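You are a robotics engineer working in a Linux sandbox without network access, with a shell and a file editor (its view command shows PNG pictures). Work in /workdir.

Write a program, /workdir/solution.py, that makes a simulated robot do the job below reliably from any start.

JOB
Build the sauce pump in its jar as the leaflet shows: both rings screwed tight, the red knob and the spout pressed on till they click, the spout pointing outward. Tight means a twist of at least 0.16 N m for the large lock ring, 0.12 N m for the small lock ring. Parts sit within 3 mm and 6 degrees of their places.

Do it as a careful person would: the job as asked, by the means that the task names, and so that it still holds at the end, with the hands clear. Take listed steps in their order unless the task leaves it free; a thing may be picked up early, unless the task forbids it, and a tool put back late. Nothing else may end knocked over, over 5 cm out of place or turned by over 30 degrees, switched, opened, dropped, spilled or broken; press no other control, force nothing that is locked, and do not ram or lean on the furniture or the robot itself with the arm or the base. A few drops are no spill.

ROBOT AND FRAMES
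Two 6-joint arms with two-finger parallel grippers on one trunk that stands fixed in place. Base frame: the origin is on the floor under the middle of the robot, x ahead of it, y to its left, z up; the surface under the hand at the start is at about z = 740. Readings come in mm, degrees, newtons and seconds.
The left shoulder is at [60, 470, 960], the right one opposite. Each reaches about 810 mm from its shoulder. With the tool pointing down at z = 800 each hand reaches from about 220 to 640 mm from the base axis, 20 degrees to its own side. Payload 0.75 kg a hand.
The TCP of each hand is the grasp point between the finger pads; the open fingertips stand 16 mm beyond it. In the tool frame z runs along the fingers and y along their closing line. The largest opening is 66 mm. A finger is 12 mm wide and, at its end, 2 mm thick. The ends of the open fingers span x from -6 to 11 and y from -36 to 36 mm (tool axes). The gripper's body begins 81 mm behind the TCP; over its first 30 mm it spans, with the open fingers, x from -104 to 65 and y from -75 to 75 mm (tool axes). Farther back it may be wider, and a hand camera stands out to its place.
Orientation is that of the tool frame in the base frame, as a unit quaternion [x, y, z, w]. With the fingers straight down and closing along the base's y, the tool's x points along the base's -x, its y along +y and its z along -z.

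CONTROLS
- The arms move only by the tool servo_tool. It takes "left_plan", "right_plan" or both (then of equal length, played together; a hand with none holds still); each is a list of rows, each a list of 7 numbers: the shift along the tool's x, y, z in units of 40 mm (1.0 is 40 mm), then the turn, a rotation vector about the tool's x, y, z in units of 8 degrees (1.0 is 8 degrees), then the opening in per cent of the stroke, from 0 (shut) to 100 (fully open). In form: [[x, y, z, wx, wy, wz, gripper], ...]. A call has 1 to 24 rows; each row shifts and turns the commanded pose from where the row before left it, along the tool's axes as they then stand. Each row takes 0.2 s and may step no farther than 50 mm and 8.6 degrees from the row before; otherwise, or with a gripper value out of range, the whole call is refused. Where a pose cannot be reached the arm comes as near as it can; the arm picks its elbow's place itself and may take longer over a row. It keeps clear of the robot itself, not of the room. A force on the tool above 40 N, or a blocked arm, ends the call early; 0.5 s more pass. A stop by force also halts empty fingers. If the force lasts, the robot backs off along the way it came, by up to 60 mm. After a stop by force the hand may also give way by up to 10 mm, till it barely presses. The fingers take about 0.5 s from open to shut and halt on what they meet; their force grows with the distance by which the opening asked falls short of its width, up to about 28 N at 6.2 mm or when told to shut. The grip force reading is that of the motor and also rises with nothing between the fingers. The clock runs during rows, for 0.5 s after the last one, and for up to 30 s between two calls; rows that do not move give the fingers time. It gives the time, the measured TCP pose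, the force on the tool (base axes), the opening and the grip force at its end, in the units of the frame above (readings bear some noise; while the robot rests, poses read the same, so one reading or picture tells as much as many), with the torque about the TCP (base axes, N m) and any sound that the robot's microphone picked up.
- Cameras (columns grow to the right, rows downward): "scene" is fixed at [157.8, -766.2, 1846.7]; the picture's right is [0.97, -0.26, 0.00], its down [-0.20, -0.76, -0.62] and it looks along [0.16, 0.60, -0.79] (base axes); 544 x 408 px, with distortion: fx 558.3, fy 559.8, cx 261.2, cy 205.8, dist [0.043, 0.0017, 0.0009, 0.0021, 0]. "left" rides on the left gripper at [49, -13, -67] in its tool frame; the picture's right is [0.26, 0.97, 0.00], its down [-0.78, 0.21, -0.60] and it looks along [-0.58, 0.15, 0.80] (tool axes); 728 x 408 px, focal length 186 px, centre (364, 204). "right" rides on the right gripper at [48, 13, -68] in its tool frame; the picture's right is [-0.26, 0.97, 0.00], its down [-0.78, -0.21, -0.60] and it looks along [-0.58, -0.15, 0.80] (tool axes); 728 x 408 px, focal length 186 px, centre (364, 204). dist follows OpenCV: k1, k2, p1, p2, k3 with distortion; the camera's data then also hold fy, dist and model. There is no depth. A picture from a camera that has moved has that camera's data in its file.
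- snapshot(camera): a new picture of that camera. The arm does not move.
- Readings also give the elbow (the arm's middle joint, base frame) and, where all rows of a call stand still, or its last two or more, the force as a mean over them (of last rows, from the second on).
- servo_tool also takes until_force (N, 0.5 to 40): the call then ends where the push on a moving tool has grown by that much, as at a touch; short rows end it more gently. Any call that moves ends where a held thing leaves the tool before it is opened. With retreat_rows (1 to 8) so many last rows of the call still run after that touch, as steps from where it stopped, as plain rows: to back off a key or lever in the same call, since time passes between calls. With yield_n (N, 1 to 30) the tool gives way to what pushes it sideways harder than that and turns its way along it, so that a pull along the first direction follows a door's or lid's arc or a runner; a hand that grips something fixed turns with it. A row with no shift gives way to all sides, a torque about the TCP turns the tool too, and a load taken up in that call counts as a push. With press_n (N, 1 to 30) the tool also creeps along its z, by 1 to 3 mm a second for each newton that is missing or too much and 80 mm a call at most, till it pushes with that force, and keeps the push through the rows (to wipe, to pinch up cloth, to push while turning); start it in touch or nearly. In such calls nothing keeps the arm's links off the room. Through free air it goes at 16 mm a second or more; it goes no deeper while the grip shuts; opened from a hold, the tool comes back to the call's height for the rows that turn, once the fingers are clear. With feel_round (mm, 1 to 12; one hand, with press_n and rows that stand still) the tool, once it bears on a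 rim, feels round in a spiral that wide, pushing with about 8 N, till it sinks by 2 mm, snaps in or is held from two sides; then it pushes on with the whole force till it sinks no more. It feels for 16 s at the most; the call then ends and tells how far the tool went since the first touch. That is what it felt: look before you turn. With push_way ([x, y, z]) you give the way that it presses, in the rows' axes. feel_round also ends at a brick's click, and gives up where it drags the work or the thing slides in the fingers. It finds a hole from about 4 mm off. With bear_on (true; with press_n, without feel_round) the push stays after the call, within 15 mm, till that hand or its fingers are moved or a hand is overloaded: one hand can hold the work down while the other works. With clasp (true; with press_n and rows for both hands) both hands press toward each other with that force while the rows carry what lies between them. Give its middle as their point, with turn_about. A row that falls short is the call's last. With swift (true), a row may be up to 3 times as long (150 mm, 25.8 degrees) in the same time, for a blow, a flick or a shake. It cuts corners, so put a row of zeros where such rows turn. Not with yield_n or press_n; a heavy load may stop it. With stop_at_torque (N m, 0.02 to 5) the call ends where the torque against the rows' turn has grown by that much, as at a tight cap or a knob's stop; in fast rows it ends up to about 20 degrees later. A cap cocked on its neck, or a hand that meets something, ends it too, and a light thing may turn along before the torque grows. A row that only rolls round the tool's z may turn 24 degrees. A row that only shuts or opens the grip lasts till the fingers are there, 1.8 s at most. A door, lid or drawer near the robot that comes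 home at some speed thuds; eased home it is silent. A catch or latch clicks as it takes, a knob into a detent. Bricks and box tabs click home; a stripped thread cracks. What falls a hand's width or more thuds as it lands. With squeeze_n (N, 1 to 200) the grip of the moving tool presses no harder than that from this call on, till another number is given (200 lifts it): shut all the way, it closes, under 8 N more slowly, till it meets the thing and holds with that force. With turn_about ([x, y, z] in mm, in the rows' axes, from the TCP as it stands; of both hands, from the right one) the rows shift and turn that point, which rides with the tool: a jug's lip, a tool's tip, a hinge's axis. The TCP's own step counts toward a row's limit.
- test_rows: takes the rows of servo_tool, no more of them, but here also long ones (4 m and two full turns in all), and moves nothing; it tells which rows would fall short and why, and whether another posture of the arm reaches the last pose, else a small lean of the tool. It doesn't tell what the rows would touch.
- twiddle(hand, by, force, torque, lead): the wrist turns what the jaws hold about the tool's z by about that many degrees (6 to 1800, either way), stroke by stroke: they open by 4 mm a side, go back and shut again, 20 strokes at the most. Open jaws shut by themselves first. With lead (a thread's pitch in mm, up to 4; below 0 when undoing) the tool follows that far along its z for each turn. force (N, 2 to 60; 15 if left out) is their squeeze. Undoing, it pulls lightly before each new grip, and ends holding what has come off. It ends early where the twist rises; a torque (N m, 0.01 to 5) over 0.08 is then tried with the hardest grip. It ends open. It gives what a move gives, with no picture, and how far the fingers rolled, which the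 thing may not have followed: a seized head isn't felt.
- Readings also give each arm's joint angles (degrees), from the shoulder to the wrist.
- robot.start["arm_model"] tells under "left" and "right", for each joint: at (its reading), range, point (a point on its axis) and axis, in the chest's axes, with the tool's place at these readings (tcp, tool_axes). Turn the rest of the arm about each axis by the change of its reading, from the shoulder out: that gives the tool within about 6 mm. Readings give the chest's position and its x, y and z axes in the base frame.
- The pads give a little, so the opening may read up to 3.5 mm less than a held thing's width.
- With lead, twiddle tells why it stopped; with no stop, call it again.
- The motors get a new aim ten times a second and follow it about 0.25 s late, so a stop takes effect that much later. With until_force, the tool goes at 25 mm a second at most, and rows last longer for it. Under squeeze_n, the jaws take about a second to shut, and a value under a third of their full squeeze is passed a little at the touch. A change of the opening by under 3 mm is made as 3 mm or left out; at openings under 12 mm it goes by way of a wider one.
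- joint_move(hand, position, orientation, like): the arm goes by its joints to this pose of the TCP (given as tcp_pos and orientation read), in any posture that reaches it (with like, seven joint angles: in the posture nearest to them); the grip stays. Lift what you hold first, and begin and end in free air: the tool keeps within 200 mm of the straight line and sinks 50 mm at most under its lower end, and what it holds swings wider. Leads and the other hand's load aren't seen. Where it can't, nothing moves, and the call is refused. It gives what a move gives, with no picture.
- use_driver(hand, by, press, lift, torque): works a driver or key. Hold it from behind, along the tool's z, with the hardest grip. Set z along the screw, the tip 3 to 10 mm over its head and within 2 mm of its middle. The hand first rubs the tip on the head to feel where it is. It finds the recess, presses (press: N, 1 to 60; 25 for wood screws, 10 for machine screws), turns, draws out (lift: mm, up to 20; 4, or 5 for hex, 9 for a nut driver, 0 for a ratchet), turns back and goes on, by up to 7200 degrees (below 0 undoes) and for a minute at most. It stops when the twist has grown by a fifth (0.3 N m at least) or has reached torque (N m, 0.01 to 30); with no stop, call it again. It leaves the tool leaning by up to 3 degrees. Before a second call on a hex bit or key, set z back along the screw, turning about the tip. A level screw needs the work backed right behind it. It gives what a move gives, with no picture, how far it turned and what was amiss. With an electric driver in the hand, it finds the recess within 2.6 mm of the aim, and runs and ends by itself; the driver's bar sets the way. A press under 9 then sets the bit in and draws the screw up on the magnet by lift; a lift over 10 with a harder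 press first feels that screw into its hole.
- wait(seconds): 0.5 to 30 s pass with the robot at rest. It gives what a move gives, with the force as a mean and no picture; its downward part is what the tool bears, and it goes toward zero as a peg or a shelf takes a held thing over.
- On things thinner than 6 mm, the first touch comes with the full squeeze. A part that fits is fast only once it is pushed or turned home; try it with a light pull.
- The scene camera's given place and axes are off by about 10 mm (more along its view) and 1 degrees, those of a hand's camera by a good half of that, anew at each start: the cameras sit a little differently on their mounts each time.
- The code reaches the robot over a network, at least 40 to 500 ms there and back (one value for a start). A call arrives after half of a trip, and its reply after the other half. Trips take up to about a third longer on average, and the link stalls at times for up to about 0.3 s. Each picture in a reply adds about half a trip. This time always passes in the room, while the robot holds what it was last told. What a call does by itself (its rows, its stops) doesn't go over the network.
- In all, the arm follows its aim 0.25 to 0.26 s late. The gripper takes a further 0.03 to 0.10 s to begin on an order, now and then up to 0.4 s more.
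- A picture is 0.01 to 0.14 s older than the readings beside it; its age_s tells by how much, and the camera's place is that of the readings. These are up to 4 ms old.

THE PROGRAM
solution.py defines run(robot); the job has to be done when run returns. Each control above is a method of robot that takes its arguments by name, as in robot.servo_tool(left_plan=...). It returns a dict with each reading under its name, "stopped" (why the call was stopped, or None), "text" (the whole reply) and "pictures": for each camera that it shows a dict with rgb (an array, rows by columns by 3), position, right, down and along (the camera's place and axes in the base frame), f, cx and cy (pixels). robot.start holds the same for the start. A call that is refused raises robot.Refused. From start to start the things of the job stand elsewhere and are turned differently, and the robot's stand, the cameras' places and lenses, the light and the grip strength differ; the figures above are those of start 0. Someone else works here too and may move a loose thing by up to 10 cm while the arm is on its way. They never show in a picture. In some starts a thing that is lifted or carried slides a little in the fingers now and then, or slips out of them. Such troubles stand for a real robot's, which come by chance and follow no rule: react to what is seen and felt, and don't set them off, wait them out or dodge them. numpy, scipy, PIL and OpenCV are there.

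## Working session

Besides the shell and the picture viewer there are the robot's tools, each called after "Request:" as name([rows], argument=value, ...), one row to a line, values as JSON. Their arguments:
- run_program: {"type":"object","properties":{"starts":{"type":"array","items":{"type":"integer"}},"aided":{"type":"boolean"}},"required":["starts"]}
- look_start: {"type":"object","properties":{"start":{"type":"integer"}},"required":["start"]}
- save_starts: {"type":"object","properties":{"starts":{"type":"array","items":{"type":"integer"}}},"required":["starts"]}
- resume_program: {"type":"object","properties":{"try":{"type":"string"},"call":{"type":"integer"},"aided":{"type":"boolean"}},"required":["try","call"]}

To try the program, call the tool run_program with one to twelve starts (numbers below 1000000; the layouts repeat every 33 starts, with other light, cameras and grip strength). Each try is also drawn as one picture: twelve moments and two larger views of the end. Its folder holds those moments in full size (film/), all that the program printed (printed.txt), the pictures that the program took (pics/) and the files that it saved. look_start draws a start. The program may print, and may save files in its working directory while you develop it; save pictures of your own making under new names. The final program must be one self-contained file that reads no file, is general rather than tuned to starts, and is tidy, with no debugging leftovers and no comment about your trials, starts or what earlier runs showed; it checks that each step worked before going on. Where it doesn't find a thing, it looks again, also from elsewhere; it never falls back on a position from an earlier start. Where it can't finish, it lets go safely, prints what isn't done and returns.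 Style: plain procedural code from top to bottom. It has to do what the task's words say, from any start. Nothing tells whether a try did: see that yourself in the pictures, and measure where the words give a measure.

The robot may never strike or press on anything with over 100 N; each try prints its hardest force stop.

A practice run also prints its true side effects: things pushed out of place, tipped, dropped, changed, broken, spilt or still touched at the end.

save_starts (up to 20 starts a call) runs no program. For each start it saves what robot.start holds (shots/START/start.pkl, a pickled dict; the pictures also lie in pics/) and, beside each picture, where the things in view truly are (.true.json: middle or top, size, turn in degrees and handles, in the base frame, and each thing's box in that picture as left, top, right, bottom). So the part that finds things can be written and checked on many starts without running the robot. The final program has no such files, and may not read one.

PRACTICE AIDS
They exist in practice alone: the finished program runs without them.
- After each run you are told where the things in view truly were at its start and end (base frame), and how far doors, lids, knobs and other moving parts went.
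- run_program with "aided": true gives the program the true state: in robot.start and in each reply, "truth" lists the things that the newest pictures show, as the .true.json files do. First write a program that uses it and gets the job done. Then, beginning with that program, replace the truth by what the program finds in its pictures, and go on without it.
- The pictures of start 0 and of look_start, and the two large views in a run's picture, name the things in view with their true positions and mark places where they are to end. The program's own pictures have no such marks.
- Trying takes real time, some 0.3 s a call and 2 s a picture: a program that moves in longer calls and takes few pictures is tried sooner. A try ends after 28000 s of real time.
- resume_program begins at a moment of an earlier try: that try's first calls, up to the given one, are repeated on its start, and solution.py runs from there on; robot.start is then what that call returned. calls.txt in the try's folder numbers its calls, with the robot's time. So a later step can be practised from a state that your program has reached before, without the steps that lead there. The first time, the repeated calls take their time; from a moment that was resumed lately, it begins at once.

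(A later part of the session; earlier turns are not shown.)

```bash
cd /workdir; cat src/d_move.py src/e_plan.py
```

```text
# ---------------------------------------------------------------- moving

# Friction holds each joint back by about this much, whichever way it turns.
PLAY = np.radians([0.1, 0.68, 0.34, 0.14, 0.15, 0.14])
# The joints sag by this much more for each 100 mm that the wrist is farther out.
SAG = np.radians([0, -0.3, 0.26, 0, -0.15, 0])
STIFFNESS = np.array([72e3, 255e3, 280e3, 48e3, 75e3, 20e3])


def start_arms(robot):
    state["robot"] = robot
    for hand in HANDS:
        pose = read_pose(robot.start, hand)
        mount = inverse(pose) @ camera_pose(robot.start["pictures"][hand])
        shoulder = np.add(robot.start["arm_model"][hand]["point"][1], robot.start["chest position"])
        arms[hand].update({"shoulder": shoulder, "base": np.zeros(3), "offsets": np.zeros(6), "mount": mount,
                           "given mount": mount, "command": pose, "opening": STROKE, "way": np.zeros(6),
                           "lag": np.radians([0, -0.8, -0.3, 0, 0, 0]), "unsure": True, "load": None, "grip": None})
    take_readings(robot.start)
    state["view"] = view_of("left", robot.start["pictures"]["left"])


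def take_readings(reply):
    for hand in HANDS:
        arm = arms[hand]
        arm["joints"] = joints_for(hand, read_pose(reply, hand))
        arm["width"] = reply[hand + "_grip_width"]
        arm["force"] = np.array(reply[hand + "_wrist_force"])
        if arm["load"]:
            places[arm["load"]] = true_pose(hand) @ arm["grip"]
            if any(sound in str(reply.get("heard")) for sound in ("snap", "click")):
                state["clicked"].add(arm["load"])
    state["reply"] = reply
    return reply


def forget_command(hand):
    """After a stop, or a call that steers by itself, the command lies only about at the measured pose."""
    arms[hand].update(command=forward(hand, arms[hand]["joints"] + arms[hand]["lag"] / 2), unsure=True)


def renew_command(hand):
    """Rows are steps from the commanded pose; where that is not known exactly, a move by the joints sets it."""
    arm = arms[hand]
    if arm["unsure"]:
        pose = forward(hand, arm["joints"] + arm["lag"])
        with suppress(state["robot"].Refused):
            reply = state["robot"].joint_move(hand=hand, position=pose[:3, 3].tolist(), like=state["reply"][hand + "_joint angles"],
                                              orientation=Rotation.from_matrix(pose[:3, :3]).as_quat().tolist())
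            arm.update(command=pose, unsure=bool(take_readings(reply)["stopped"]))


def rows_through(hand, poses):
    rows, last = [], arms[hand]["command"]
    for pose in poses:
        step = inverse(last) @ pose
        spin = Rotation.from_matrix(step[:3, :3]).as_rotvec()
        widest = 23 if abs(step[:3, 3]).max() < 1e-6 and abs(spin[:2]).max() < 1e-6 else 8.3
        count = int(max(np.linalg.norm(step[:3, 3]) / 48, np.degrees(np.linalg.norm(spin)) / widest)) + 1
        for k in range(count):
            shift = Rotation.from_rotvec(-spin * k / count).apply(step[:3, 3] / count)
            rows.append([*(shift / 40).round(8).tolist(), *(np.degrees(spin) / 8 / count).round(8).tolist(),
                         float(100 * arms[hand]["opening"] / STROKE)])
        last = pose
    return rows


def send(commands, **options):
    """Plays commanded poses, {hand: [pose, ...]}; returns why the robot stopped, or None."""
    rows = {hand: rows_through(hand, poses) for hand, poses in commands.items()}
    length = max(map(len, rows.values()))
    for own in rows.values():
        own += [[0.0] * 6 + own[-1][6:]] * (length - len(own))
    for first in range(0, length, 24):
        plans = {hand + "_plan": own[first:first + 24] for hand, own in rows.items()}
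        reply = take_readings(state["robot"].servo_tool(**plans, **options))
        if reply["stopped"] or "out of reach" in reply["text"]:
            for hand in commands:
                forget_command(hand)
            return reply["stopped"] or "out of reach"
    for hand, poses in commands.items():
        arms[hand]["command"] = poses[-1]
    return None


def joints_along(hand, start, goal, stride):
    """Joint readings on the straight way from one true pose to another; the wrist rolls within its range."""
    first, last = readings_for(hand, start), readings_for(hand, goal)
    swing = np.degrees(np.arccos(np.clip(start[:3, 2] @ goal[:3, 2], -1, 1)))
    twist = np.degrees(abs(wrap(last[0] - first[0]) - last[5] + first[5]))
    count = int(max(np.linalg.norm(goal[:3, 3] - start[:3, 3]) / stride, np.hypot(swing, twist) / 7.5)) + 1
    path = []
    for share in np.arange(1, count + 1) / count:
        blend = start + share * (goal - start)
        joints = readings_for(hand, make_pose(blend[:3, 3], np.outer(unit(blend[:3, 2]), UP)))
        joints[5] = first[5] + share * (last[5] - first[5])
        path.append(joints)
    return path


def commands_along(hand, goals, stride, force):
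    """Commanded poses that lead each joint by its sag, its friction and its share of the force to be exerted."""
    arm, commands = arms[hand], []
    before, start = arm["joints"], true_pose(hand)
    for goal in goals:
        for joints in joints_along(hand, start, goal, stride):
            moving = abs(joints - before) > np.radians([0.03, 0.04, 0.05, 0.1, 0.1, 0.2])
            arm["way"] = np.where(moving, np.sign(joints - before), arm["way"])
            before = np.where(moving, joints, before)
            work = np.array([apply(forward(hand, joints + step), PAD) @ force for step in [np.zeros(6), *(1e-4 * np.eye(6))]])
            strain = (work[1:] - work[0]) / 1e-4 / STIFFNESS
            arm["way"] = np.where((abs(strain) > PLAY / 2) & ~(moving & any(force[:2])), np.sign(strain), arm["way"])
            out = UPPER_ARM * np.sin(joints[1] + ELBOW_OFFSET) + FOREARM * np.sin(joints[1] + joints[2])
            led = joints + arm["lag"] + SAG * (out - 450) / 100 + arm["way"] * PLAY + strain
            led[2] = max(led[2], ELBOW_OFFSET + 0.12)
            commands.append(forward(hand, led))
        start = goal
    return commands


def move_both(goals, stride=40.0, force=None, **options):
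    """Moves the hands through true poses, {hand: [pose, ...]}, in touch with a force or in free air, where it learns their sag."""
    commands = {hand: commands_along(hand, poses, stride, 0 * UP if force is None else force) for hand, poses in goals.items()}
    stopped = send({hand: poses + poses[-1:] for hand, poses in commands.items()}, **options)
    if force is None and not stopped:
        for hand, poses in goals.items():
            miss = np.clip(readings_for(hand, poses[-1]) - arms[hand]["joints"], -0.02, 0.02)
            arms[hand]["lag"] = np.clip(arms[hand]["lag"] + 0.7 * miss, -0.035, 0.035)
    return stopped


def move(hand, *goals, **options):
    return move_both({hand: goals}, **options)


def aim_at(hand, goal, tip):
    """The goal or, where the tool already stands almost so, its present pose moved to bring the tip there."""
    pose = true_pose(hand)
    if Rotation.from_matrix(pose[:3, :3].T @ goal[:3, :3]).magnitude() > np.radians(0.8):
        return goal
    return shifted(pose, apply(goal, tip) - apply(pose, tip))


def settle(hand, goal, tip=PAD, within=0.7, heights=()):
    """Comes down by way of the heights over the goal, till a point of the tool rests where the goal has it."""
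    for height in (*heights, 0):
        move(hand, aim_at(hand, shifted(goal, height * UP), tip), stride=12)
    for _ in range(4):
        miss = apply(goal, tip) - apply(true_pose(hand), tip)
        if np.hypot(*miss[:2]) < within and abs(miss[2]) < 1.6 or move(hand, aim_at(hand, goal, tip), stride=12):
            break
    log('      settled', _, apply(true_pose(hand), tip) - apply(goal, tip))  #dev


def set_opening(hand, opening, rows=1, **options):
    arms[hand]["opening"] = float(np.clip(opening, 0, STROKE))
    send({hand: [arms[hand]["command"]] * rows}, **options)
    return arms[hand]["width"]


def roll(hand, angle, step, **options):
    """Rolls the hand about its own axis, by so many degrees a row."""
    angles = np.linspace(0, np.radians(angle), int(np.ceil(abs(angle) / step)) + 1)[1:]
    return send({hand: [arms[hand]["command"] @ upright(0, 0, 0, part) for part in angles]}, **options)


def view_of(hand, picture):
    rotation = camera_pose(picture)[:3, :3] @ arms[hand]["given mount"][:3, :3].T
    joints = joints_for(hand, make_pose(state["reply"][hand + "_tcp_pos"], rotation))
    return place_view({"hand": hand, "rgb": np.asarray(picture["rgb"]), "f": picture["f"], "joints": joints,
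                       "centre": np.array([picture["cx"], picture["cy"]]) - 0.5, "width": arms[hand]["width"],
                       "things": {name: (pose, SHAPES[name]["solids"]) for name, pose in places.items()}})


def look(hand):
    return view_of(hand, state["robot"].snapshot(camera=hand)["pictures"][hand])


# Hand poses of a look round: x, y to the hand's own side, height, heading toward the middle, lean, roll.
FIRST_SURVEY = [(300, 110, 230, 0, 0, 0), (380, 110, 210, 10, 35, 0), (450, 150, 200, 70, 10, 0), (450, 230, 200, -10, 20, 0),
                (440, 330, 230, 50, 30, 0), (490, 440, 200, 10, 25, 0), (330, 430, 210, -20, 10, 0),
                (290, 290, 220, 20, 30, 0), (380, 220, 240, -60, 10, 0)]
SECOND_SURVEY = [(330, 120, 195, 40, 10, 100), (510, 90, 200, 40, 35, 120), (550, 250, 200, 25, 25, 120),
                 (540, 400, 200, 10, 15, 120), (380, 400, 195, 0, 0, 100), (300, 260, 195, 20, 0, 60)]


def survey(stations):
    """Both hands pass the stations on their own sides, half a round apart, and take pictures."""
    views = []
    for hand in HANDS:
        renew_command(hand)
    for k in range(len(stations)):
        goals = {}
        for hand, side, ahead in (("left", 1, len(stations) // 2), ("right", -1, 0)):
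            x, y, height, heading, lean, spin = stations[(k + ahead) % len(stations)]
            goals[hand] = [make_pose([x, side * y, state["table"] + height], pointing(-side * heading, lean, side * spin))]
        move_both(goals)
        views += [look(hand) for hand in HANDS]
    return views
# ---------------------------------------------------------------- keeping clear

@cache
def skin(name):
    """Points all over a part."""
    points = []
    for piece in SHAPES[name]["bulk"]:
        low, high = piece["rings"]
        rings = [low + share * (high - low) for share in np.linspace(0, 1, int(np.linalg.norm(high - low, axis=1).max() / 14) + 2)]
        rings += [high.mean(0) + share * (high - high.mean(0)) for share in (0.25, 0.6)]
        points += [along(np.vstack([ring, ring[:1]]), 5)[:, :3] for ring in rings]
    return np.vstack(points)


def obstacles(*without):
    held = [arms[hand]["load"] for hand in HANDS]
    return np.vstack([state["clutter"], *(apply(pose, skin(name)) for name, pose in places.items()
                                          if name not in without and name not in held)])


def depth_in(points, solids):
    """About how deep each point lies in the convex solids; below 0 outside."""
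    return np.max([-(points @ piece["planes"][:, :3].T + piece["planes"][:, 3]).max(-1) for piece in solids], 0)


def gap(points, solids):
    """About how far the nearest of the points is from the convex solids."""
    corners = np.vstack([ring for piece in solids for ring in piece["rings"]])
    points = points[((points > corners.min(0) - 40) & (points < corners.max(0) + 40)).all(1)]
    return -depth_in(points, solids).max(initial=-40)


def room(hand, pose, width, points):
    """The gap between the points and the hand at this pose; its bulky parts count as nearer than they are."""
    local = apply(inverse(pose), points[(abs(points - pose[:3, 3]) < 270).all(1)])
    floor = apply(pose, np.vstack([piece["rings"][1] for piece in PALM]))[:, 2].min() - state["table"]
    wrist, elbow = pose[:3, 3] - HAND * pose[:3, 2], elbow_of(hand, joints_for(hand, pose))
    high = points[points[:, 2] > min(wrist[2], elbow[2]) - 90] - wrist
    share = np.clip(high @ (elbow - wrist) / FOREARM ** 2, 0, 1)
    forearm = np.linalg.norm(high - share[:, None] * (elbow - wrist), axis=1).min(initial=100) - 45
    return min(gap(local, finger_solids(round(width))), min(gap(local, PALM), floor + 4, forearm) - 7)


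def pose_cost(hand, pose, rise, width, points):
    """How awkward it is to come down to this pose from above; endless where it cannot be done."""
    margin = min(reach_margin(hand, shifted(pose, height * UP)) for height in (0, rise))
    if margin < 1.5:
        return np.inf
    free = min(room(hand, shifted(pose, height * UP), width, points) for height in (0, 30)) + state["leeway"]
    bend, spin = np.degrees(readings_for(hand, pose)[4:])
    return np.inf if free < 1 or bend < 13 else 20 / (margin + 2) + 20 / (free + 1) + (spin / 143) ** 2 + (19 / bend) ** 4


def raised(hand, pose, height):
    """The pose lifted to the height, drawn in and straightened as far as the arm needs it."""
    pose = shifted(pose, max(height - pose[2, 3], 0) * UP)
    inward = unit((arms[hand]["shoulder"] - pose[:3, 3]) * [1, 1, 0])
    lean = Rotation.align_vectors(-UP, pose[:3, 2])[0].as_rotvec()
    for pull in range(0, 300, 15):
        for share in (0, 0.35, 0.7, 1):
            trial = make_pose(pose[:3, 3] + pull * inward, Rotation.from_rotvec(share * lean).as_matrix() @ pose[:3, :3])
            if reach_margin(hand, trial) > 1.4:
                return trial
    return pose


def route_room(hand, poses, points):
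    """The least gap of the hand and its load on the way through the poses; near both ends less will do."""
    arm = arms[hand]
    path = [true_pose(hand, joints) for start, goal in zip(poses, poses[1:]) for joints in joints_along(hand, start, goal, 25)]
    least = 40
    for pose in path:
        free = room(hand, pose, arm["width"], points)
        if arm["load"]:
            load, shape = pose @ arm["grip"], SHAPES[arm["load"]]
            free = min(free, gap(apply(inverse(load), points), shape["bulk"]), apply(load, shape["corners"])[:, 2].min() - state["table"])
        from_end = min(np.linalg.norm(pose[:3, 3] - end[:3, 3]) for end in (poses[0], poses[-1]))
        least = min(least, free + max(0, 22 - from_end / 3), 40 if reach_margin(hand, pose) > -1 else -20)
    return least


def home_pose(hand):
    return make_pose([300, arms[hand]["shoulder"][1] * 0.85, state["table"] + 260], pointing(0))


def route(hand, goal):
    """The lowest way to the goal that passes well over everything."""
    start, points = true_pose(hand), obstacles()
    low = min(start[2, 3], goal[2, 3])
    ways = [[raised(hand, start, low + rise), raised(hand, goal, low + rise)] for rise in (0, 40, 80, 130, 180, 240, 300)]
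    ways = [[]] + ways + [[first, raised(hand, home_pose(hand), first[2, 3]), last] for first, last in ways]
    best = (-np.inf, [])
    for way in ways:
        best = max(best, (route_room(hand, [start, *way, goal], points), way), key=lambda found: found[0])
        if best[0] > 20:
            break
    if best[0] < 2:
        raise RuntimeError("no clear way for the %s hand" % hand)
    return [pose for pose in best[1] if min(abs(pose - end).max() for end in (start, goal)) > 0.01] + [goal]


def go(hand, goal):
    renew_command(hand)
    stopped = move(hand, *route(hand, goal), stride=25.0 if arms[hand]["load"] else 40.0)
    if stopped and stopped != "out of reach":
        raise RuntimeError("the %s hand was stopped: %s" % (hand, stopped))


def make_way(hand):
    """Takes the other hand to its own side."""
    other = HANDS[hand == "left"]
    if abs(true_pose(other)[1, 3]) < 330:
        go(other, home_pose(other))


# ---------------------------------------------------------------- choosing grasps

# How each part is taken: at which points, its width there, the height of what lies under the fingertips,
# and the headings of the hand, all in the part's own frame.
ANY, LEANS = range(0, 360, 15), (0, 12, 24, 33, 41, 48, -15, -30, -42)
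GRIPS = {
    "body": ([(LARGE_TUBE, 0, 118)], 36, 14, ANY),
    "large ball": ([(0, 0, 9)], 19, 0, ANY),
    "small ball": ([(0, 0, 7.5)], 14, 0, ANY),
    "spring": ([(0, 0, 34)], 27, 0, ANY),
    "rod": ([(0, 0, 88)], 10, 10, ANY),
    "lid": ([(x, 0, 17.5) for x in (0, -15, 15)], 50, 9, (0, 180)),
    "bush": ([(0, 0, 18.5)], 17, 10.7, ANY),
    "large ring": ([(0, 0, 15)], 47, 0, ANY),
    "small ring": ([(0, 0, 9)], 33, 0, ANY),
    "first collar": ([(0, 0, 7.5)], 24, 0, ANY),
    "second collar": ([(0, 0, 7.5)], 24, 0, ANY),
    "spout": ([(0, 0, 23)], 22, 0, ANY),
    "knob": ([(0, 0, 9.5)], 40, 0, ANY),
}
HOVER = 22.0


def grasp_at(point, rotation):
    return make_pose(point - rotation @ PAD, rotation)


@cache
def grasps(name, level):
    """Poses of the hand in the part's frame, each with the part's width there, for a part whose pose has this third row."""
    points, width, floor, headings = GRIPS[name]
    up = np.array(level[:3])
    if name != "spout" and up[2] > 0.7:
        return [(grasp_at([x, y, max(z, floor + 6.5 + 0.07 * abs(lean))], pointing(heading, lean)), width)
                for x, y, z in points for heading in headings for lean in LEANS]
    frames, found = [(make_pose([LARGE_TUBE, 0, 50] if name == "body" else points[0]), width)], []
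    if name == "spout":
        frames.append((make_pose([28, 0, 58], turn(1, np.pi / 2)), 12))
    for frame, across in frames:
        tips = np.vstack([piece["rings"][1] for piece in finger_solids(across + 12)])
        for grasp in [frame @ grasp_at(0 * UP, pointing(heading, lean)) for heading in headings for lean in range(-140, 141, 8)]:
            sunk = state["table"] + 0.5 - level[3] - (apply(grasp, tips) @ up).min()
            if sunk < 3.5 and abs(grasp[:3, 1] @ up) < 0.3:
                found.append((shifted(grasp, max(sunk, 0) * up), across))
    return found


def turns_of(pose, angles=ANY):
    return [shifted(upright(0, 0, 0, angle) @ make_pose([0, 0, 0], pose[:3, :3]), pose[:3, 3]) for angle in np.radians(angles)]


def lean_of(tool):
    return 180 - tilt_of(tool)


def hover_rise(name, place, grasp):
    """How far over the grasp the fingertips are clear of the part."""
    return apply(place, SHAPES[name]["corners"])[:, 2].max() - apply(place @ grasp, PAD)[2] + HOVER + 6


def slant_cost(tool):
    return np.inf if abs(tool[2, 1]) > 0.3 else (lean_of(tool) / 32) ** 2 + 8 * abs(tool[2, 1])


def pull_for(hand, name, place, grasp, points):
    """Far out, a heavy part cannot be lifted: the shift along the bench that brings it near enough, or None."""
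    length = (shoulder_load(hand, place @ grasp, name) - 1005) / 1.6
    if length < 0:
        return 0 * UP
    inward = unit((arms[hand]["shoulder"] - place[:3, 3]) * [1, 1, 0])
    for angle in np.radians([0, 25, -25, 45, -45]):
        shift = turn(2, angle) @ inward * (length + 15) / np.cos(angle)
        passed = [shifted(place, share * shift) for share in (0.5, 1.1)]
        if all(min(gap(apply(inverse(pose), points), SHAPES[name]["bulk"]), room(hand, pose @ grasp, 40, points)) > 4 for pose in passed):
            return shift
    return None


def putting_cost(hand, name, tool, rise, width, points):
    cost = slant_cost(tool) + (shoulder_load(hand, tool, name) / 965) ** 40
    return cost + pose_cost(hand, tool, rise + HOVER, width + 9, points) if cost < 30 else np.inf


def task_for(name, goals, rise, hands=HANDS):
    """What is to be done with a part: to bring it down by the rise to one of the goals. The task keeps the costs found for it."""
    return {"name": name, "goals": goals, "rise": rise, "hands": hands, "around": obstacles(name), "known": {}}


def goal_costs(task, hand, grasp, width):
    costs = []
    for goal in task["goals"]:
        key = hand, ((goal @ grasp).round(1) + 0.0).tobytes()
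        if key not in task["known"]:
            task["known"][key] = putting_cost(hand, task["name"], goal @ grasp, task["rise"], width, task["around"])
        costs.append(task["known"][key])
    return np.array(costs)


def plan(task, place, tolls=0):
    """The least awkward way to take the part from a place and do the task; its cost is endless where there is none.

    Each goal may have a toll for what follows from there.
    """
    name, best = task["name"], {"cost": np.inf}
    scene = np.vstack([task["around"], apply(place, skin(name))])
    options = [(slant_cost(place @ grasp), grasp, width) for grasp, width in grasps(name, tuple(place[2].round(3)))]
    for slant, grasp, width in sorted(options, key=lambda option: option[0]):
        for hand in task["hands"] if slant < best["cost"] and lean_of(place @ grasp) < 55 else []:
            if reach_margin(hand, place @ grasp) < 1.5:
                continue
            putting = goal_costs(task, hand, grasp, width) + tolls
            cost = slant + putting.min() + min(shoulder_load(hand, place @ grasp, name) / 965, 1.04) ** 40
            if cost < best["cost"]:
                cost += pose_cost(hand, place @ grasp, hover_rise(name, place, grasp), width + 12, scene)
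            pull = pull_for(hand, name, place, grasp, task["around"]) if cost < best["cost"] else None
            if pull is not None and cost + np.linalg.norm(pull) / 8 < best["cost"]:
                best = {"cost": cost + np.linalg.norm(pull) / 8, "hand": hand, "grasp": grasp, "width": width, "pull": pull,
                        "goal": task["goals"][putting.argmin()]}
    return best
```

```bash
cd /workdir; cat src/f_find.py
```

```text
# ---------------------------------------------------------------- finding things

MAT, RED, YELLOW, BLUE, DARK, METAL = np.eye(6, dtype=np.float32)
BENCH = (200, 780), (-520, 620)
CELL = 2.0


def ramp(values, zero, one):
    return np.clip((values - zero) / (one - zero), 0, 1)


def colours(view):
    """For each pixel, how much it looks like mat, red, yellow, blue, black and bare metal."""
    if "colours" not in view:
        tone = tones(view)
        green = (tone[..., 1] > 0.06) & (tone[..., 2] > 0.06) & (finger_mask(view) > 0) & (tone[..., 0] > 4.2)
        state["mat tone"] = np.median(tone[green], 0) if green.sum() > 2000 else state["mat tone"]
        bright, over_red, over_blue = (tone - state["mat tone"]).transpose(2, 0, 1)
        red = ramp(over_red, -0.5, -0.7) * ramp(over_blue + 0.5 * over_red, 0.05, -0.15)
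        yellow = ramp(over_blue, 0.07, 0.24) * ramp(over_red, -0.1, -0.25) * (1 - red)
        blue = ramp(over_blue, -0.3, -0.45)
        plain = (1 - red) * (1 - yellow) * (1 - blue) * ramp(over_red, -0.5, -0.4)
        grey = np.maximum(ramp(over_red, -0.07, -0.16), ramp(bright, 0.25, 0.45))
        dark = plain * ramp(bright, -0.25, -0.5) * np.maximum(grey, ramp(bright, -0.6, -0.9))
        metal = plain * grey * ramp(bright, -0.25, 0)
        mat = plain * (1 - grey) * ramp(bright, -0.9, -0.6)
        view["colours"] = (255 * np.dstack([mat, red, yellow, blue, dark, metal])).astype(np.uint8)
    return view["colours"]


def colours_at(view, points):
    """What the view shows at a grid of points, and how much that counts."""
    pixels, rays = project(view, points), view["pose"][:3, 3] - points
    seen = cv2.remap(finger_mask(view), pixels.astype(np.float32), None, cv2.INTER_NEAREST)
    weight = seen * (300 * rays[..., 2].clip(0) / (rays ** 2).sum(-1)) ** 4
    return sample(colours(view), pixels) / np.float32(255), weight.astype(np.float32).clip(0, 2)


def make_scan(views, xs, ys, cell=CELL):
    grid = np.dstack(np.meshgrid(np.arange(*xs, cell), np.arange(*ys, cell), [state["table"]], indexing="ij"))
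    return {"views": views, "grid": grid, "layers": {}}


def layer(scan, height):
    """The mean colours that the views show on a level plane; no colour where none sees it."""
    if height not in scan["layers"]:
        total, weights = 0, 1e-3
        for view in scan["views"]:
            found, weight = colours_at(view, scan["grid"] + height * UP)
            total, weights = total + found * weight[..., None], weights + weight
        scan["layers"][height] = total / weights[..., None]
    return scan["layers"][height]


def beside(line, distance):
    points = along(np.array(line, float), 5)
    return np.vstack([points[:, :3] + side * distance * np.cross(points[:, 3:], [0, 1, 0]) for side in (1, -1)])


# How each part looks: groups of points on and round it, each with the colours expected there.
COLLAR_SIGNS = [(circle(9, 10), YELLOW), (circle(17, 8), 1 - YELLOW), (circle(2, 10), 1 - 0.6 * YELLOW)]
SIGNS = {
    "lid": [(outline(67, 42, 12, 9), DARK), (outline(77, 52, 16, 6), 1 - DARK), (outline(53, 21, 10, 22), DARK)],
    "jar": [(outline(76, 51, 17, 10), DARK), (outline(86, 61, 22, 3), 1 - DARK), (outline(55, 30, 25, 12), DARK + METAL)],
    "body": [(circle(16.4, TUBE_TOP, LARGE_TUBE), METAL), (circle(9, TUBE_TOP, LARGE_TUBE), DARK),
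             (circle(10.2, TUBE_TOP, SMALL_TUBE), METAL), (circle(4, TUBE_TOP, SMALL_TUBE), DARK), (outline(48, 17, 11, 14), METAL)],
    "drying block": [(outline(75, 20, 3, 20), BLUE), (outline(88, 33, 8, 14), 1 - BLUE)],
    "knob": [(circle(17, 17), RED), (circle(6, 21), RED), (circle(26, 14), 1 - RED)],
    "rod": [(circle(11, 10), RED), (circle(19, 7), 1 - RED), (circle(1.5, 115), 0.3 + 0.7 * METAL)],
    "bush": [(circle(13, 10), BLUE), (circle(24, 8), 1 - BLUE)],
    "first collar": COLLAR_SIGNS,
    "second collar": COLLAR_SIGNS,
    "spout": [(beside(SPOUT_BEND[:5], 1), METAL), (beside(SPOUT_BEND[4:], 1), METAL), (beside(SPOUT_BEND, 13), 1 - METAL),
              (beside([(0, 0, 18), (0, 0, 28)], 5), 1 - MAT - 0.7 * METAL), (beside([(0, 0, 2), (0, 0, 12)], 2), METAL + 0.3 * MAT)],
    "large ring": [(circle(14, 28), METAL), (circle(20, 28), METAL), (circle(4, 28), DARK + MAT), (circle(29, 28), 1 - METAL)],
    "small ring": [(circle(14.5, 15), METAL), (circle(7, 15), DARK + MAT), (circle(21, 15), 1 - METAL)],
    "spring": [(circle(12, 44), METAL), (circle(9, 30), METAL), (circle(9, 12), METAL), (circle(21, 44), 1 - METAL),
               (circle(24, 6), 1 - METAL)],
    "large ball": [(circle(2, 15), METAL), (circle(6, 14), METAL), (circle(14, 14), 1 - METAL)],
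    "small ball": [(circle(2.5, 11), METAL), (circle(9.5, 11), 1 - METAL), (circle(14, 11), 1 - METAL)],
}


# A part that has fallen over lies at one of these tilts, and shows the colours of its pieces.
ON_SIDE = {
    "body": ((91, -91), [METAL] * 3),
    "spring": ((90,), [METAL]),
    "rod": ((95,), [RED, METAL]),
    "bush": ((124, 64), [BLUE] * 3),
    "large ring": ((90,), [METAL]),
    "small ring": ((90,), [METAL]),
    "first collar": ((90,), [YELLOW]),
    "second collar": ((90,), [YELLOW]),
}


def signs_of(name, pose):
    if name not in ON_SIDE or tilt_of(pose) < 45:
        return SIGNS[name]
    signs = []
    for piece, colour in zip(SHAPES[name]["solids"], ON_SIDE[name][1]):
        axis, radius = [ring.mean(0) for ring in piece["rings"]], np.ptp(piece["rings"][0][:, 0]) / 2
        signs += [(beside(axis, radius / 4), colour), (beside(axis, radius + 8), 1 - colour)]
    return signs


def resting(name, tilt):
    """The part tilted by so many degrees, with its lowest point at no height."""
    rotation = turn(0, np.radians(tilt))
    return make_pose(-(SHAPES[name]["corners"] @ rotation[2]).min() * UP, rotation)


def bench_rests(name):
    """The ways in which a part lies on the bare bench when it has not fallen over."""
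    return [resting(name, tilt) for tilt in ((101, -101) if name == "spout" else (0,))]


def rests(name):
    """The ways in which a part may lie, in groups of like poses; after a fall it may lie on its side or on another thing."""
    fallen = name in state["fallen"]
    if name == "spout":
        standing = [make_pose([0, 0, 6], turn(0, np.radians(tilt)) @ turn(1, 0.5)) for tilt in (25, 50, -25, -50)]
        groups = [[pose for rest in group for pose in turns_of(rest, range(0, 360, 6))] for group in (bench_rests(name), standing)]
    else:
        groups = [turns_of(np.eye(4), [0] if name in ROUND else range(0, 360 if name == "body" else 180, 4))]
    if fallen and name in ON_SIDE:
        groups += [turns_of(resting(name, tilt), range(0, 360, 6)) for tilt in ON_SIDE[name][0]]
    heights = (0, 9, 18) if fallen or "ball" in name else (0,)
    groups = [[shifted(pose, height * UP) for height in heights for pose in group] for group in groups]
    if fallen and name in ROUND and "lid" in built:
        groups.append([upright(0, 0, height) for height in (115, 128)])
    return groups


def likeness(scan, name, rest):
    """How well the part's signs match at each cell of the scan."""
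    score, (rows, columns) = 1, scan["grid"].shape[:2]
    signs = signs_of(name, rest)
    for points, colour in signs:
        total, points = np.zeros((rows, columns), np.float32), points[:: 1 + len(points) // 24]
        for x, y, z in np.round(apply(rest, points) / [CELL, CELL, 3]).astype(int):
            key = max(z, 0), colour.tobytes()
            if key not in scan:
                found = layer(scan, 3 * key[0])
                scan[key] = np.pad(found @ colour + max(colour[0], 0.2) * (1 - found.sum(2)).clip(0), 70, "edge")
            total += scan[key][70 + x:, 70 + y:][:rows, :columns]
        score = score * total / len(points)
    return score ** (2 / len(signs))


def candidates(scan, name, poses):
    """The best distinct places for a part in one of the poses by its colours, as (score, pose)."""
    best, which = 0, 0
    for k, rest in enumerate(poses):
        score = likeness(scan, name, rest)
        best, which = np.maximum(best, score), np.where(score > best, k, which)
    if name in GRIPS and name != "lid":
        best = best * ramp(ndimage.grey_closing(ndimage.uniform_filter(layer(scan, 3) @ MAT, 10), int(130 / CELL)), 0.3, 0.6)
    found, best = [], best / (1 + (scan["grid"][..., 1] / 620) ** 8)
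    for _ in range(12):
        cell = np.unravel_index(best.argmax(), best.shape)
        found.append((best[cell], shifted(poses[which[cell]], scan["grid"][cell])))
        best = best * (np.linalg.norm(scan["grid"] - scan["grid"][cell], axis=2) > 20)
    return [(score, pose) for score, pose in found if not overlaps(name, pose)][:6]


def match(name, pose, views):
    """How well the views show the part's colours at this pose."""
    score, signs = 1, signs_of(name, pose)
    for points, colour in signs:
        found = [colours_at(view, apply(pose, points)[None]) for view in views]
        score *= (sum((shown @ colour * weight).sum() for shown, weight in found) + 0.007) / (sum(f[1].sum() for f in found) + 0.01)
    return score ** (2 / len(signs))


def best_views(views, point, count):
    return sorted(views, key=lambda view: -colours_at(view, point[None, None])[1].item())[:count]


def middle_of(name, pose=None):
    return apply(places[name] if pose is None else pose, SHAPES[name]["middle"])


def resting_spread(name, shift, sink):
    """How far a thing that lies about may be from where it is thought to be."""
    if name == "spout" or name in state["fallen"] and "ball" not in name:
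        return [shift, shift, sink, sink / 40, sink / 40, shift / 60]
    return [shift, shift, 2.0 if "ball" in name else 1.0, 0, 0, 0 if name in ROUND else shift / 100]


def bed_down(name):
    """Takes a thing that lies about as it would on the bare bench to lie exactly so."""
    for rest in bench_rests(name):
        rest = upright(0, 0, state["table"], yaw_of(places[name])) @ rest
        shift = middle_of(name) - middle_of(name, rest)
        if rest[2, :3] @ places[name][2, :3] > 0.99 and abs(shift[2]) < 3:
            places[name] = shifted(rest, shift * [1, 1, 0])
            state["fallen"].discard(name)


def overlaps(name, pose):
    """Whether the part would lie inside one that is known."""
    centres = np.array([np.mean(piece["rings"], (0, 1)) for piece in SHAPES[name]["bulk"]])
    core = apply(pose, (skin(name) + centres[cKDTree(centres).query(skin(name))[1]]) / 2)
    others = [other for other in places if other != name and not (name == "jar" and other in built)]
    return any(np.mean(depth_in(apply(inverse(places[other]), core), SHAPES[other]["bulk"]) > 0) > 0.2 * (name == "spout") for other in others)


def locate(name, scan):
    """The likeliest place of a part by its colours and its edges, as (score, pose)."""
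    found = [candidate for poses in rests(name) for candidate in candidates(scan, name, poses)]
    if name == "lid":
        found += [(score, pose @ upright(0, 0, 0, np.pi)) for score, pose in found]
    best = (0.0, np.eye(4))
    for score, pose in found:
        if score > 0.55 * max(other for other, _ in found):
            views = best_views(scan["views"], middle_of(name, pose), 7)
            correction, share, _ = fit_edges(SHAPES[name], [pose] * len(views), views, resting_spread(name, 3, 3), [name], 8)
            DBG.append((name, score, share, pose @ correction))  #dev
            best = max(best, (score * share, pose @ correction), key=lambda item: item[0])
    return best


def find_parts(views):
    """Notes the places of the things that show clearly; returns guesses for the others."""
    scan, guesses = make_scan(views, *BENCH), {}
    for name in SIGNS:
        score, pose = locate(name, scan)
        if score < 0.16:
            guesses[name] = pose
            continue
        places[name] = pose
        for view in views:
            view["things"][name] = pose, SHAPES[name]["solids"]
    return guesses


def find_clutter(views):
    """Maps the mat, and the other things on it as points: space is free where pictures show mat through it."""
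    known = [(pose, SHAPES[name]["bulk"]) for name, pose in places.items()]
    views = [{**view, "clear": finger_mask(view) * mask_of(view, known)} for view in views]
    scan = make_scan(views, (140, 900), (-640, 720), 4)
    grid = scan["grid"]
    labels, _ = ndimage.label(ndimage.binary_opening(layer(scan, 2) @ MAT > 0.6, iterations=2))
    state["mat"] = ConvexHull(grid[labels == np.bincount(labels[labels > 0]).argmax()][:, :2]).equations
    standing, points = mat_margin(grid) > 8, []
    for height in range(3, 270, 12):
        found = [colours_at(view, grid + height * UP) for view in views]
        free = sum(((colour @ MAT > 0.7) - 0.2) * (weight > 0.002) for colour, weight in found)
        if height == 3:
            standing = ndimage.binary_opening(standing & (free < -0.5))
            labels, count = ndimage.label(standing)
            # Thin uprights escape the carving, so each large foot counts as bearing a post.
            feet = [grid[labels == k + 1] for k in range(count)]
            points += [foot.mean(0) + circle(6, z)[::4] for foot in feet if len(foot) > 70 for z in range(0, 160, 10)]
        # Of a tall thing only the foot is sure to be as near as it looks.
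        standing &= (free <= 0) & (np.roll(standing, 1, 0) | (height < 90))
        points.append(grid[standing & ~ndimage.binary_erosion(standing)] + height * UP)
    state["clutter"] = np.vstack(points)


def mat_margin(points):
    """How far inside the mat's edge the points are."""
    return -(points[..., :2] @ state["mat"][:, :2].T + state["mat"][:, 2]).max(-1)
DBG = []  #dev
```

```bash
cd /workdir; cat src/g_hand.py src/h_jar.py
```

```text
# ---------------------------------------------------------------- checking by sight

def refit(name, views, spread, search=14):
    """Corrects the place of a part from pictures; returns the share of its edges that were found."""
    correction, share, count = fit_edges(SHAPES[name], [places[name]] * len(views), views, spread, [name], search)
    places[name] = places[name] @ correction
    log('   refit', name, ps(places[name]), 'moved', correction[:3, 3], 'share %.2f n %d' % (share, count))  #dev
    return share


def refit_load(hand, view, first=False):
    """Corrects how the load sits between the fingers: they may shift it as they shut, and it may sink or swing in them."""
    arm, name = arms[hand], arms[hand]["load"]
    across, pose = view["tool"][:3, 1], view["tool"] @ arm["grip"]
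    ahead = unit(np.cross(across, UP))
    frame = inverse(pose) @ make_pose(apply(view["tool"], PAD), np.column_stack([ahead, across, np.cross(ahead, across)]))
    spread = [1.5, 0.7, 0.4, 0.015, 0.04, 0.02] if first else [0.3, 0.3, 1.5, 0.01, 0.03, 0.01]
    correction, share, count = fit_edges(SHAPES[name], [pose], [view], spread, [name], 14, frame)
    best = 1.25 * share + 0.04
    hold = apply(pose, SHAPES[name]["corners"])[:, 2].max() - apply(view["tool"], PAD)[2]
    slips = [(sunk, 0) for sunk in np.arange(4, min(hold + 6, 27), 3.5)]
    slips += [(sunk, swing) for sunk in (0, 7) for swing in (-0.3, -0.15, 0.15, 0.3)]
    for sunk, swing in slips if name not in ENCLOSED else []:
        slip = nudge(frame, [0, 0, -sunk, 0, swing, 0])
        spread = [0.3, 0.3, 1.5, 0.01, 0.05 if swing else 0.012, 0.01]
        found, score, _ = fit_edges(SHAPES[name], [pose @ slip], [view], spread, [name], 10, frame)
        if score * (0.92 if swing else 1) > best:
            correction, best = slip @ found, score * (0.92 if swing else 1)
            share = -score  #dev
    c = inverse(frame) @ correction @ frame  #dev
    log('   in hand', name, c[:3, 3], np.degrees(Rotation.from_matrix(c[:3, :3]).as_rotvec()), 'share %.2f n %d' % (share, count))  #dev
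    arm["grip"] = arm["grip"] @ correction
    places[name] = true_pose(hand) @ arm["grip"]
    view["things"][name] = places[name], SHAPES[name]["solids"]


def distance_from(name, pose):
    corners = SHAPES[name]["corners"]
    return np.linalg.norm(apply(places[name], corners) - apply(pose, corners), axis=1).max()


def sighted(hand, name):
    """Looks at a part; returns how far it was from its known place, endless if it is not seen near there."""
    before, views = places[name], [look(hand)]
    share, colour = refit(name, views, resting_spread(name, 4, 0.7)), match(name, places[name], views)
    log('   sighted', name, 'share %.2f colour %.2f' % (share, colour)); say_truth(name)  #dev
    if share < (0.2 if colour > 0.55 else 0.38):
        places[name] = before
        return np.inf
    return distance_from(name, before)


def nearest_hand(point):
    return min(HANDS, key=lambda hand: np.linalg.norm(point - arms[hand]["shoulder"]))


def view_from(hand, point, height, heading, lean):
    """Takes a picture from over the point, or from as near to that as there is room."""
    points = obstacles()
    for more in range(0, 130, 20):
        pose = raised(hand, make_pose([*point[:2], state["table"]], pointing(heading, lean)), state["table"] + height + more)
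        if room(hand, pose, STROKE, points) > 25:
            break
    arms[hand]["opening"] = STROKE
    go(hand, pose)
    return look(hand)


def views_round(point, height):
    """Pictures of a point from several sides."""
    hand = nearest_hand(point)
    outward = unit((point - arms[hand]["shoulder"]) * [1, 1, 0])
    heading = np.degrees(np.arctan2(outward[1], outward[0]))
    make_way(hand)
    return [view_from(hand, point - back * outward + aside * np.cross(UP, outward), height, heading + swing, 15)
            for back, aside, swing in ((110, 0, 0), (50, 70, -35), (50, -70, 35), (0, 0, 0))]


def search(name, last, height=165):
    """Finds a thing that is not where it was thought to be: close to that point at first, then all over the bench."""
    TAG[0] = 'search ' + name; log('SEARCH', name, last)  #dev
    views = views_round(last, height)
    score, pose = locate(name, make_scan(views, last[0] + [-140, 140], last[1] + [-140, 140]))
    log('   found', score, ps(pose)); say_truth(name)  #dev
    if score < 0.17:
        for hand, side in zip(HANDS, (1, -1)):
            make_way(hand)
            views += [view_from(hand, [x, side * y], max(z, height), -side * heading, lean) for x, y, z, heading, lean, _ in FIRST_SURVEY]
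        score, pose = locate(name, make_scan(views, *BENCH))
        log('   found', score, ps(pose)); say_truth(name)  #dev
    if score < 0.1:
        raise RuntimeError("the %s is not to be seen" % name)
    places[name] = pose
    bed_down(name)


# ---------------------------------------------------------------- taking and setting down

def reach_for(hand, name, grasp, opening):
    """Brings the open fingers round a part; False if it has moved and the grasp has to be chosen anew."""
    rise, planned = hover_rise(name, places[name], grasp), places[name]
    make_way(hand)
    arms[hand]["opening"] = STROKE
    go(hand, shifted(planned @ grasp, rise * UP))
    for k in range(4):
        moved = sighted(hand, name)
        if moved == np.inf:
            search(name, middle_of(name))
        if distance_from(name, planned) > 14:
            return False
        if moved == np.inf:
            make_way(hand)
            go(hand, shifted(places[name] @ grasp, rise * UP))
        if moved == np.inf or k and moved < 2.5:
            arms[hand]["opening"] = min(opening, STROKE)
            settle(hand, places[name] @ grasp, within=1.2, heights=(rise - 18, 5))
            return True
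        move(hand, shifted(places[name] @ grasp, (rise - 8) * UP), stride=12)
    return False


def back_off(hand, height):
    """Draws the open fingers back along themselves, then up."""
    pose = true_pose(hand) @ make_pose([0, 0, -min(height, 45 if lean_of(true_pose(hand)) > 45 else 0)])
    move(hand, pose, raised(hand, pose, true_pose(hand)[2, 3] + height), stride=15)
    renew_command(hand)


def in_fingers(hand):
    return arms[hand]["load"] and -4.5 < arms[hand]["width"] - arms[hand]["span"] < 3


def holds(hand):
    if not in_fingers(hand):
        raise RuntimeError("the %s is not in the fingers" % arms[hand]["load"])


def grip(hand, name, grasp, width):
    set_opening(hand, 0, squeeze_n=200)
    held = inverse(true_pose(hand)) @ places[name]
    arms[hand].update(load=name, span=width, grip=shifted(held, [0, -apply(held @ grasp, PAD)[1], 0]))
    log('   width', arms[hand]["width"], state["reply"][hand + "_finger_force"])  #dev
    holds(hand)


def lift_clear(hand):
    """Lifts the load straight up, off whatever it stands in or on."""
    name = arms[hand]["load"]
    corners, points = apply(places[name], SHAPES[name]["corners"]), obstacles()
    below = cKDTree(apply(places[name], skin(name))[:, :2]).query(points[:, :2])[0] < 5
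    rise = points[below, 2].max(initial=0) + 14 - corners[:, 2].min()
    move(hand, raised(hand, true_pose(hand), true_pose(hand)[2, 3] + max(rise, 26)), stride=12)


def pick(name, way):
    """Takes a part in the planned way; False if it has moved and the way has to be planned anew."""
    hand = way["hand"]
    TAG[0] = 'pick ' + name; log('PICK', name, hand, 'cost %.1f' % way["cost"], ps(places[name] @ way["grasp"]), way["pull"])  #dev
    if not reach_for(hand, name, way["grasp"], way["width"] + 12):
        return False
    grip(hand, name, way["grasp"], way["width"])
    if way["pull"].any():
        move(hand, shifted(true_pose(hand), way["pull"]), stride=5, force=3 * UP)
        log('   pulled', ps(places[name]), arms[hand]["force"]); say_truth(name)  #dev
    lift_clear(hand)
    holds(hand)
    refit_load(hand, look(hand), True)
    return True


def tool_for(hand, pose):
    return pose @ inverse(arms[hand]["grip"])


def let_go(hand):
    set_opening(hand, arms[hand]["width"] + 11, rows=2)
    name, arms[hand]["load"] = arms[hand]["load"], None
    back_off(hand, max(apply(places[name], SHAPES[name]["corners"])[:, 2].max() - true_pose(hand)[2, 3], 0) + 40)


def lose(name):
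    state["lost"][name] = places.pop(name)
    state["fallen"].add(name)


def set_down(hand, goal):
    name = arms[hand]["load"]
    TAG[0] = 'park ' + name; log('PARK', name, ps(goal))  #dev
    go(hand, tool_for(hand, shifted(goal, 24 * UP)))
    holds(hand)
    refit_load(hand, look(hand))
    for height in (13, 5):
        move(hand, tool_for(hand, shifted(goal, height * UP)), stride=10)
    move(hand, tool_for(hand, shifted(goal, -UP)), stride=5, force=-UP)
    log('   set', ps(places[name]), arms[hand]["force"])  #dev
    let_go(hand)
    places[name] = make_pose([*places[name][:2, 3], goal[2, 3]], goal[:3, :3])
    state["fallen"].discard(name)
    if sighted(hand, name) == np.inf:
        lose(name)
        raise RuntimeError("the %s is not where it was set down" % name)


def shoulder_distances(points):
    return np.array([np.linalg.norm((points - arms[hand]["shoulder"])[..., :2], axis=-1) for hand in HANDS])


def loose_neighbours(name, within):
    others = [other for other in GRIPS if other in places and other != name and other not in built]
    gaps = {other: gap(apply(inverse(places[name]), apply(places[other], skin(other))), SHAPES[name]["bulk"]) for other in others}
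    return sorted((other for other in others if gaps[other] < within), key=gaps.get)


def uppermost(name):
    """The part itself or, if one lies on it, that one."""
    return next((other for other in loose_neighbours(name, 2) if other in ROUND and places[other][2, 3] > places[name][2, 3] + 5), name)


def free_spots(name, keep_out=(), between=False):
    """Lists of resting poses for the part on the open mat, the best spot first; if asked, between both hands."""
    spots = make_scan([], (240, 620), (-480, 480), 15)["grid"].reshape(-1, 3)
    lying, points = bench_rests(name), np.vstack([obstacles(name), *keep_out])
    tall = points[points[:, 2] > state["table"] + 70]
    free, roomy = (cKDTree(cloud[:, :2]).query(spots[:, :2])[0] for cloud in (points, tall))
    free -= np.ptp(apply(lying[0], SHAPES[name]["corners"])[:, :2], axis=0).min() / 2
    reach = shoulder_distances(spots).max(0) if between else shoulder_distances(spots).min(0)
    cost = 40 / free.clip(1, 60) + 250 / roomy.clip(1, 130) + (reach / 560) ** 8 + (260 / reach) ** 6
    cost += np.linalg.norm(spots - places[name][:3, 3], axis=1) / 250 + 12 / mat_margin(spots).clip(1, 60)
    cost[(free < 13) | (reach > 700) | (mat_margin(spots) < 15)] = np.inf
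    flat = points[points[:, 2] < state["table"] + 140] * [1, 1, 0] + (state["table"] + 8) * UP
    while cost.min() < np.inf:
        spot = spots[cost.argmin()]
        poses = [shifted(pose, spot - middle_of(name, pose) * [1, 1, 0]) for rest in lying for pose in turns_of(rest)]
        poses = [pose for pose in poses if name in ROUND or gap(apply(inverse(pose), flat), SHAPES[name]["bulk"]) > 12]
        poses = [pose for pose in poses if mat_margin(apply(pose, SHAPES[name]["corners"])).min() > 4]
        cost[np.linalg.norm(spots - spot, axis=1) < (45 if poses else 20)] = np.inf
        if poses:
            yield poses


def parking_way(name, keep_out, between, onward):
    """A way to a free spot from which the part can go on as the onward task asks or, with none, can be taken by each hand."""
    best = {"cost": np.inf}
    for count, poses in enumerate(islice(free_spots(name, keep_out, between), 12)):
        if name == "spout" and abs(places[name][2, 1]) > 0.9:
            poses = [pose for pose in poses if pose[2, 1] * places[name][2, 1] > 0]
        task = task_for(name, poses, 4)
        way = plan(task, places[name]) if poses else best
        if way["cost"] < best["cost"] and (onward or between):
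            tolls = [plan(onward, pose)["cost"] if onward else sum(plan(task_for(name, [pose], 4, [hand]), pose)["cost"] for hand in HANDS)
                     for pose in poses[:1 if name in ROUND else None]]
            way = plan(task, places[name], np.array(tolls))
        best = min(best, way, key=lambda found: found["cost"])
        if best["cost"] < (30 if onward or between else 18) + 4 * count:
            break
    return best


def park(name, keep_out=(), between=False, onward=None):
    """Moves a part to a free spot, if asked between both hands; False if there is no way to."""
    for _ in range(4):
        way = parking_way(name, keep_out, between, onward)
        if way["cost"] == np.inf:
            break
        if pick(name, way):
            set_down(way["hand"], way["goal"])
            return True
    return False


# ---------------------------------------------------------------- bringing the jar within reach

# A hand that points straight down works this far from its shoulder.
UPRIGHT_REACH = 548.0
# For the bulky parts: how far from a shoulder they are easily taken and put, how steeply it gets harder,
# and what it costs to pass them to the other hand.
BULKY = {"lid": (590, 545, 30, 6), "body": (620, 570, 24, 3)}


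def station_cost(jar):
    """How awkward the building is with the jar here, counted in extra moves of a part; endless if a ring could not be turned."""
    tubes = shoulder_distances(apply(jar, [[SMALL_TUBE, 0, 0], [-SMALL_TUBE, 0, 0]])).min(0).max()
    if tubes > UPRIGHT_REACH or mat_margin(apply(jar, SHAPES["jar"]["lines"][0])).min() < -6:
        return np.inf
    names = [name for name in GRIPS if name in places]
    take_within, put_within, steepness, handing_over = np.array([BULKY.get(name, (660, 610, 14, 1.3)) for name in names]).T
    taking = 0.4 * (shoulder_distances(np.array([places[name][:3, 3] for name in names])) / take_within) ** 14
    putting = 0.4 * (shoulder_distances(jar[:3, 3])[:, None] / put_within) ** steepness
    return (tubes / 545) ** 16 + np.minimum((taking + putting).min(0), handing_over + taking.min(0) + putting.min(0)).sum()


def track_of(shift):
    """The space that the jar's base sweeps, in the jar's frame."""
    base = SHAPES["jar"]["lines"][0][:, :2]
    corners = np.vstack([base, base + (shift @ places["jar"][:3, :3])[:2]])
    corners = corners[ConvexHull(corners).vertices]
    return solid(*(np.column_stack([corners, np.full(len(corners), z)]) for z in (-50.0, 300.0)))


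def in_the_way(shift, clouds):
    """The things, given as flat clouds of points in the jar's frame, that the jar would come too near to on its way."""
    track, start, names = [track_of(shift)], [track_of(0 * UP)], []
    for name, cloud in clouds.items():
        passed = gap(cloud, track) < min(gap(cloud, start) - 1, 15)
        if passed or name in GRIPS and gap(cloud - shift @ places["jar"][:3, :3], start) < 22:
            names.append(name)
    return names


def pinch_for(shift):
    """A hand and a grasp on the jar's rim, from which the pull runs through the jar's middle."""
    jar, best = places["jar"], (np.inf, None, None)
    way, points = unit(shift @ jar[:3, :3])[:2], obstacles("jar")
    for axis, half, flat in ((0, 68.5, 22), (1, 43.5, 46)):
        aside = way[1 - axis] * half / max(abs(way[axis]), 1e-3)
        point = np.r_[np.roll([np.sign(way[axis]) * half, np.clip(aside, -flat, flat)], axis), 94]
        for hand in HANDS if abs(aside) < flat + 22 else []:
            for heading in (90 - 90 * axis, 270 - 90 * axis):
                for lean in LEANS:
                    grasp = grasp_at(point, pointing(heading, lean))
                    cost = sum(pose_cost(hand, shifted(jar, share * shift) @ grasp, rise, 34, points) for share, rise in ((0, 46), (1, 40)))
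                    best = min(best, (cost + (lean / 32) ** 2 + max(abs(aside) - flat, 0) / 6, hand, grasp), key=lambda found: found[0])
    return best


def choose_station(movable, slid):
    """Where to slide the jar: the shift, the parts to be moved first, the hand and its grasp; None if it can stay."""
    jar, options = places["jar"], []
    clouds = {"clutter": state["clutter"], **{name: apply(pose, skin(name)[::3]) for name, pose in places.items() if name != "jar"}}
    clouds = {name: apply(inverse(jar), cloud) * [1, 1, 0] for name, cloud in clouds.items()}
    for spot in make_scan([], (270, 520), (-300, 300), 12)["grid"].reshape(-1, 3):
        shift = (spot - jar[:3, 3]) * [1, 1, 0]
        cost = max(station_cost(shifted(jar, shift + miss * unit(shift))) for miss in (-8, 12))
        if cost < np.inf:
            names = in_the_way(shift, clouds)
            if set(names) <= movable:
                options.append((cost + len(names) + np.linalg.norm(shift) / 200 + 1 + 3 * slid, shift, names))
    for cost, shift, names in sorted(options, key=lambda option: option[0]):
        if cost > station_cost(jar):
            break
        cost, hand, grasp = pinch_for(shift)
        if cost < np.inf:
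            return shift, names, hand, grasp
    if station_cost(jar) == np.inf:
        raise RuntimeError("there is no way to bring the jar within reach")
    return None


def slide_jar(hand, grasp, shift):
    """The jar is too heavy to carry: the hand takes part of its weight and draws it along."""
    TAG[0] = 'slide'; log('SLIDE', hand, shift, ps(places["jar"] @ grasp))  #dev
    if not reach_for(hand, "jar", grasp, 30):
        return False
    if set_opening(hand, 0, squeeze_n=200) < 8:
        start, force = true_pose(hand), 9 * UP + 5 * unit(shift)
        for share in np.r_[np.linspace(0, 1, int(np.linalg.norm(shift) / 22) + 2), 1]:
            stopped = move(hand, shifted(start, share * shift), stride=8, force=force)
            miss = start[:3, 3] + share * shift - true_pose(hand)[:3, 3]
            log('   slid %.2f' % share, miss, 'force', force, 'read', arms[hand]["force"], arms[hand]["width"])  #dev
            force = force + 0.15 * miss * [1, 1, 0]
            if stopped or np.linalg.norm(miss) > 50 or not 0.8 < arms[hand]["width"] < 10:
                break
        move(hand, make_pose([*true_pose(hand)[:2, 3], start[2, 3]], start[:3, :3]), stride=8, force=0 * UP)
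        places["jar"] = shifted(places["jar"], (true_pose(hand) - start)[:3, 3] * [1, 1, 0])
    set_opening(hand, 26, rows=2)
    back_off(hand, 50)
    if sighted(hand, "jar") > 14:
        search("jar", middle_of("jar"))
    return True


def place_jar():
    """Clears the way for the jar and slides it to where the hands can work on it."""
    movable, slid = set(GRIPS), False
    for _ in range(16):
        station = choose_station(movable, slid)
        if station is None:
            return
        shift, names, hand, grasp = station
        log('STATION', places["jar"][:3, 3] + shift, names, hand)  #dev
        track = [apply(shifted(places["jar"], share * shift), skin("jar")) for share in (0.25, 0.5, 0.75, 1)]
        if not names:
            slid |= slide_jar(hand, grasp, shift)
            continue
        name = uppermost(max(names, key=lambda name: np.ptp(SHAPES[name]["corners"], axis=0).max()))
        if not park(name, track):
            movable.discard(name)
    raise RuntimeError("the jar is not within reach")
```

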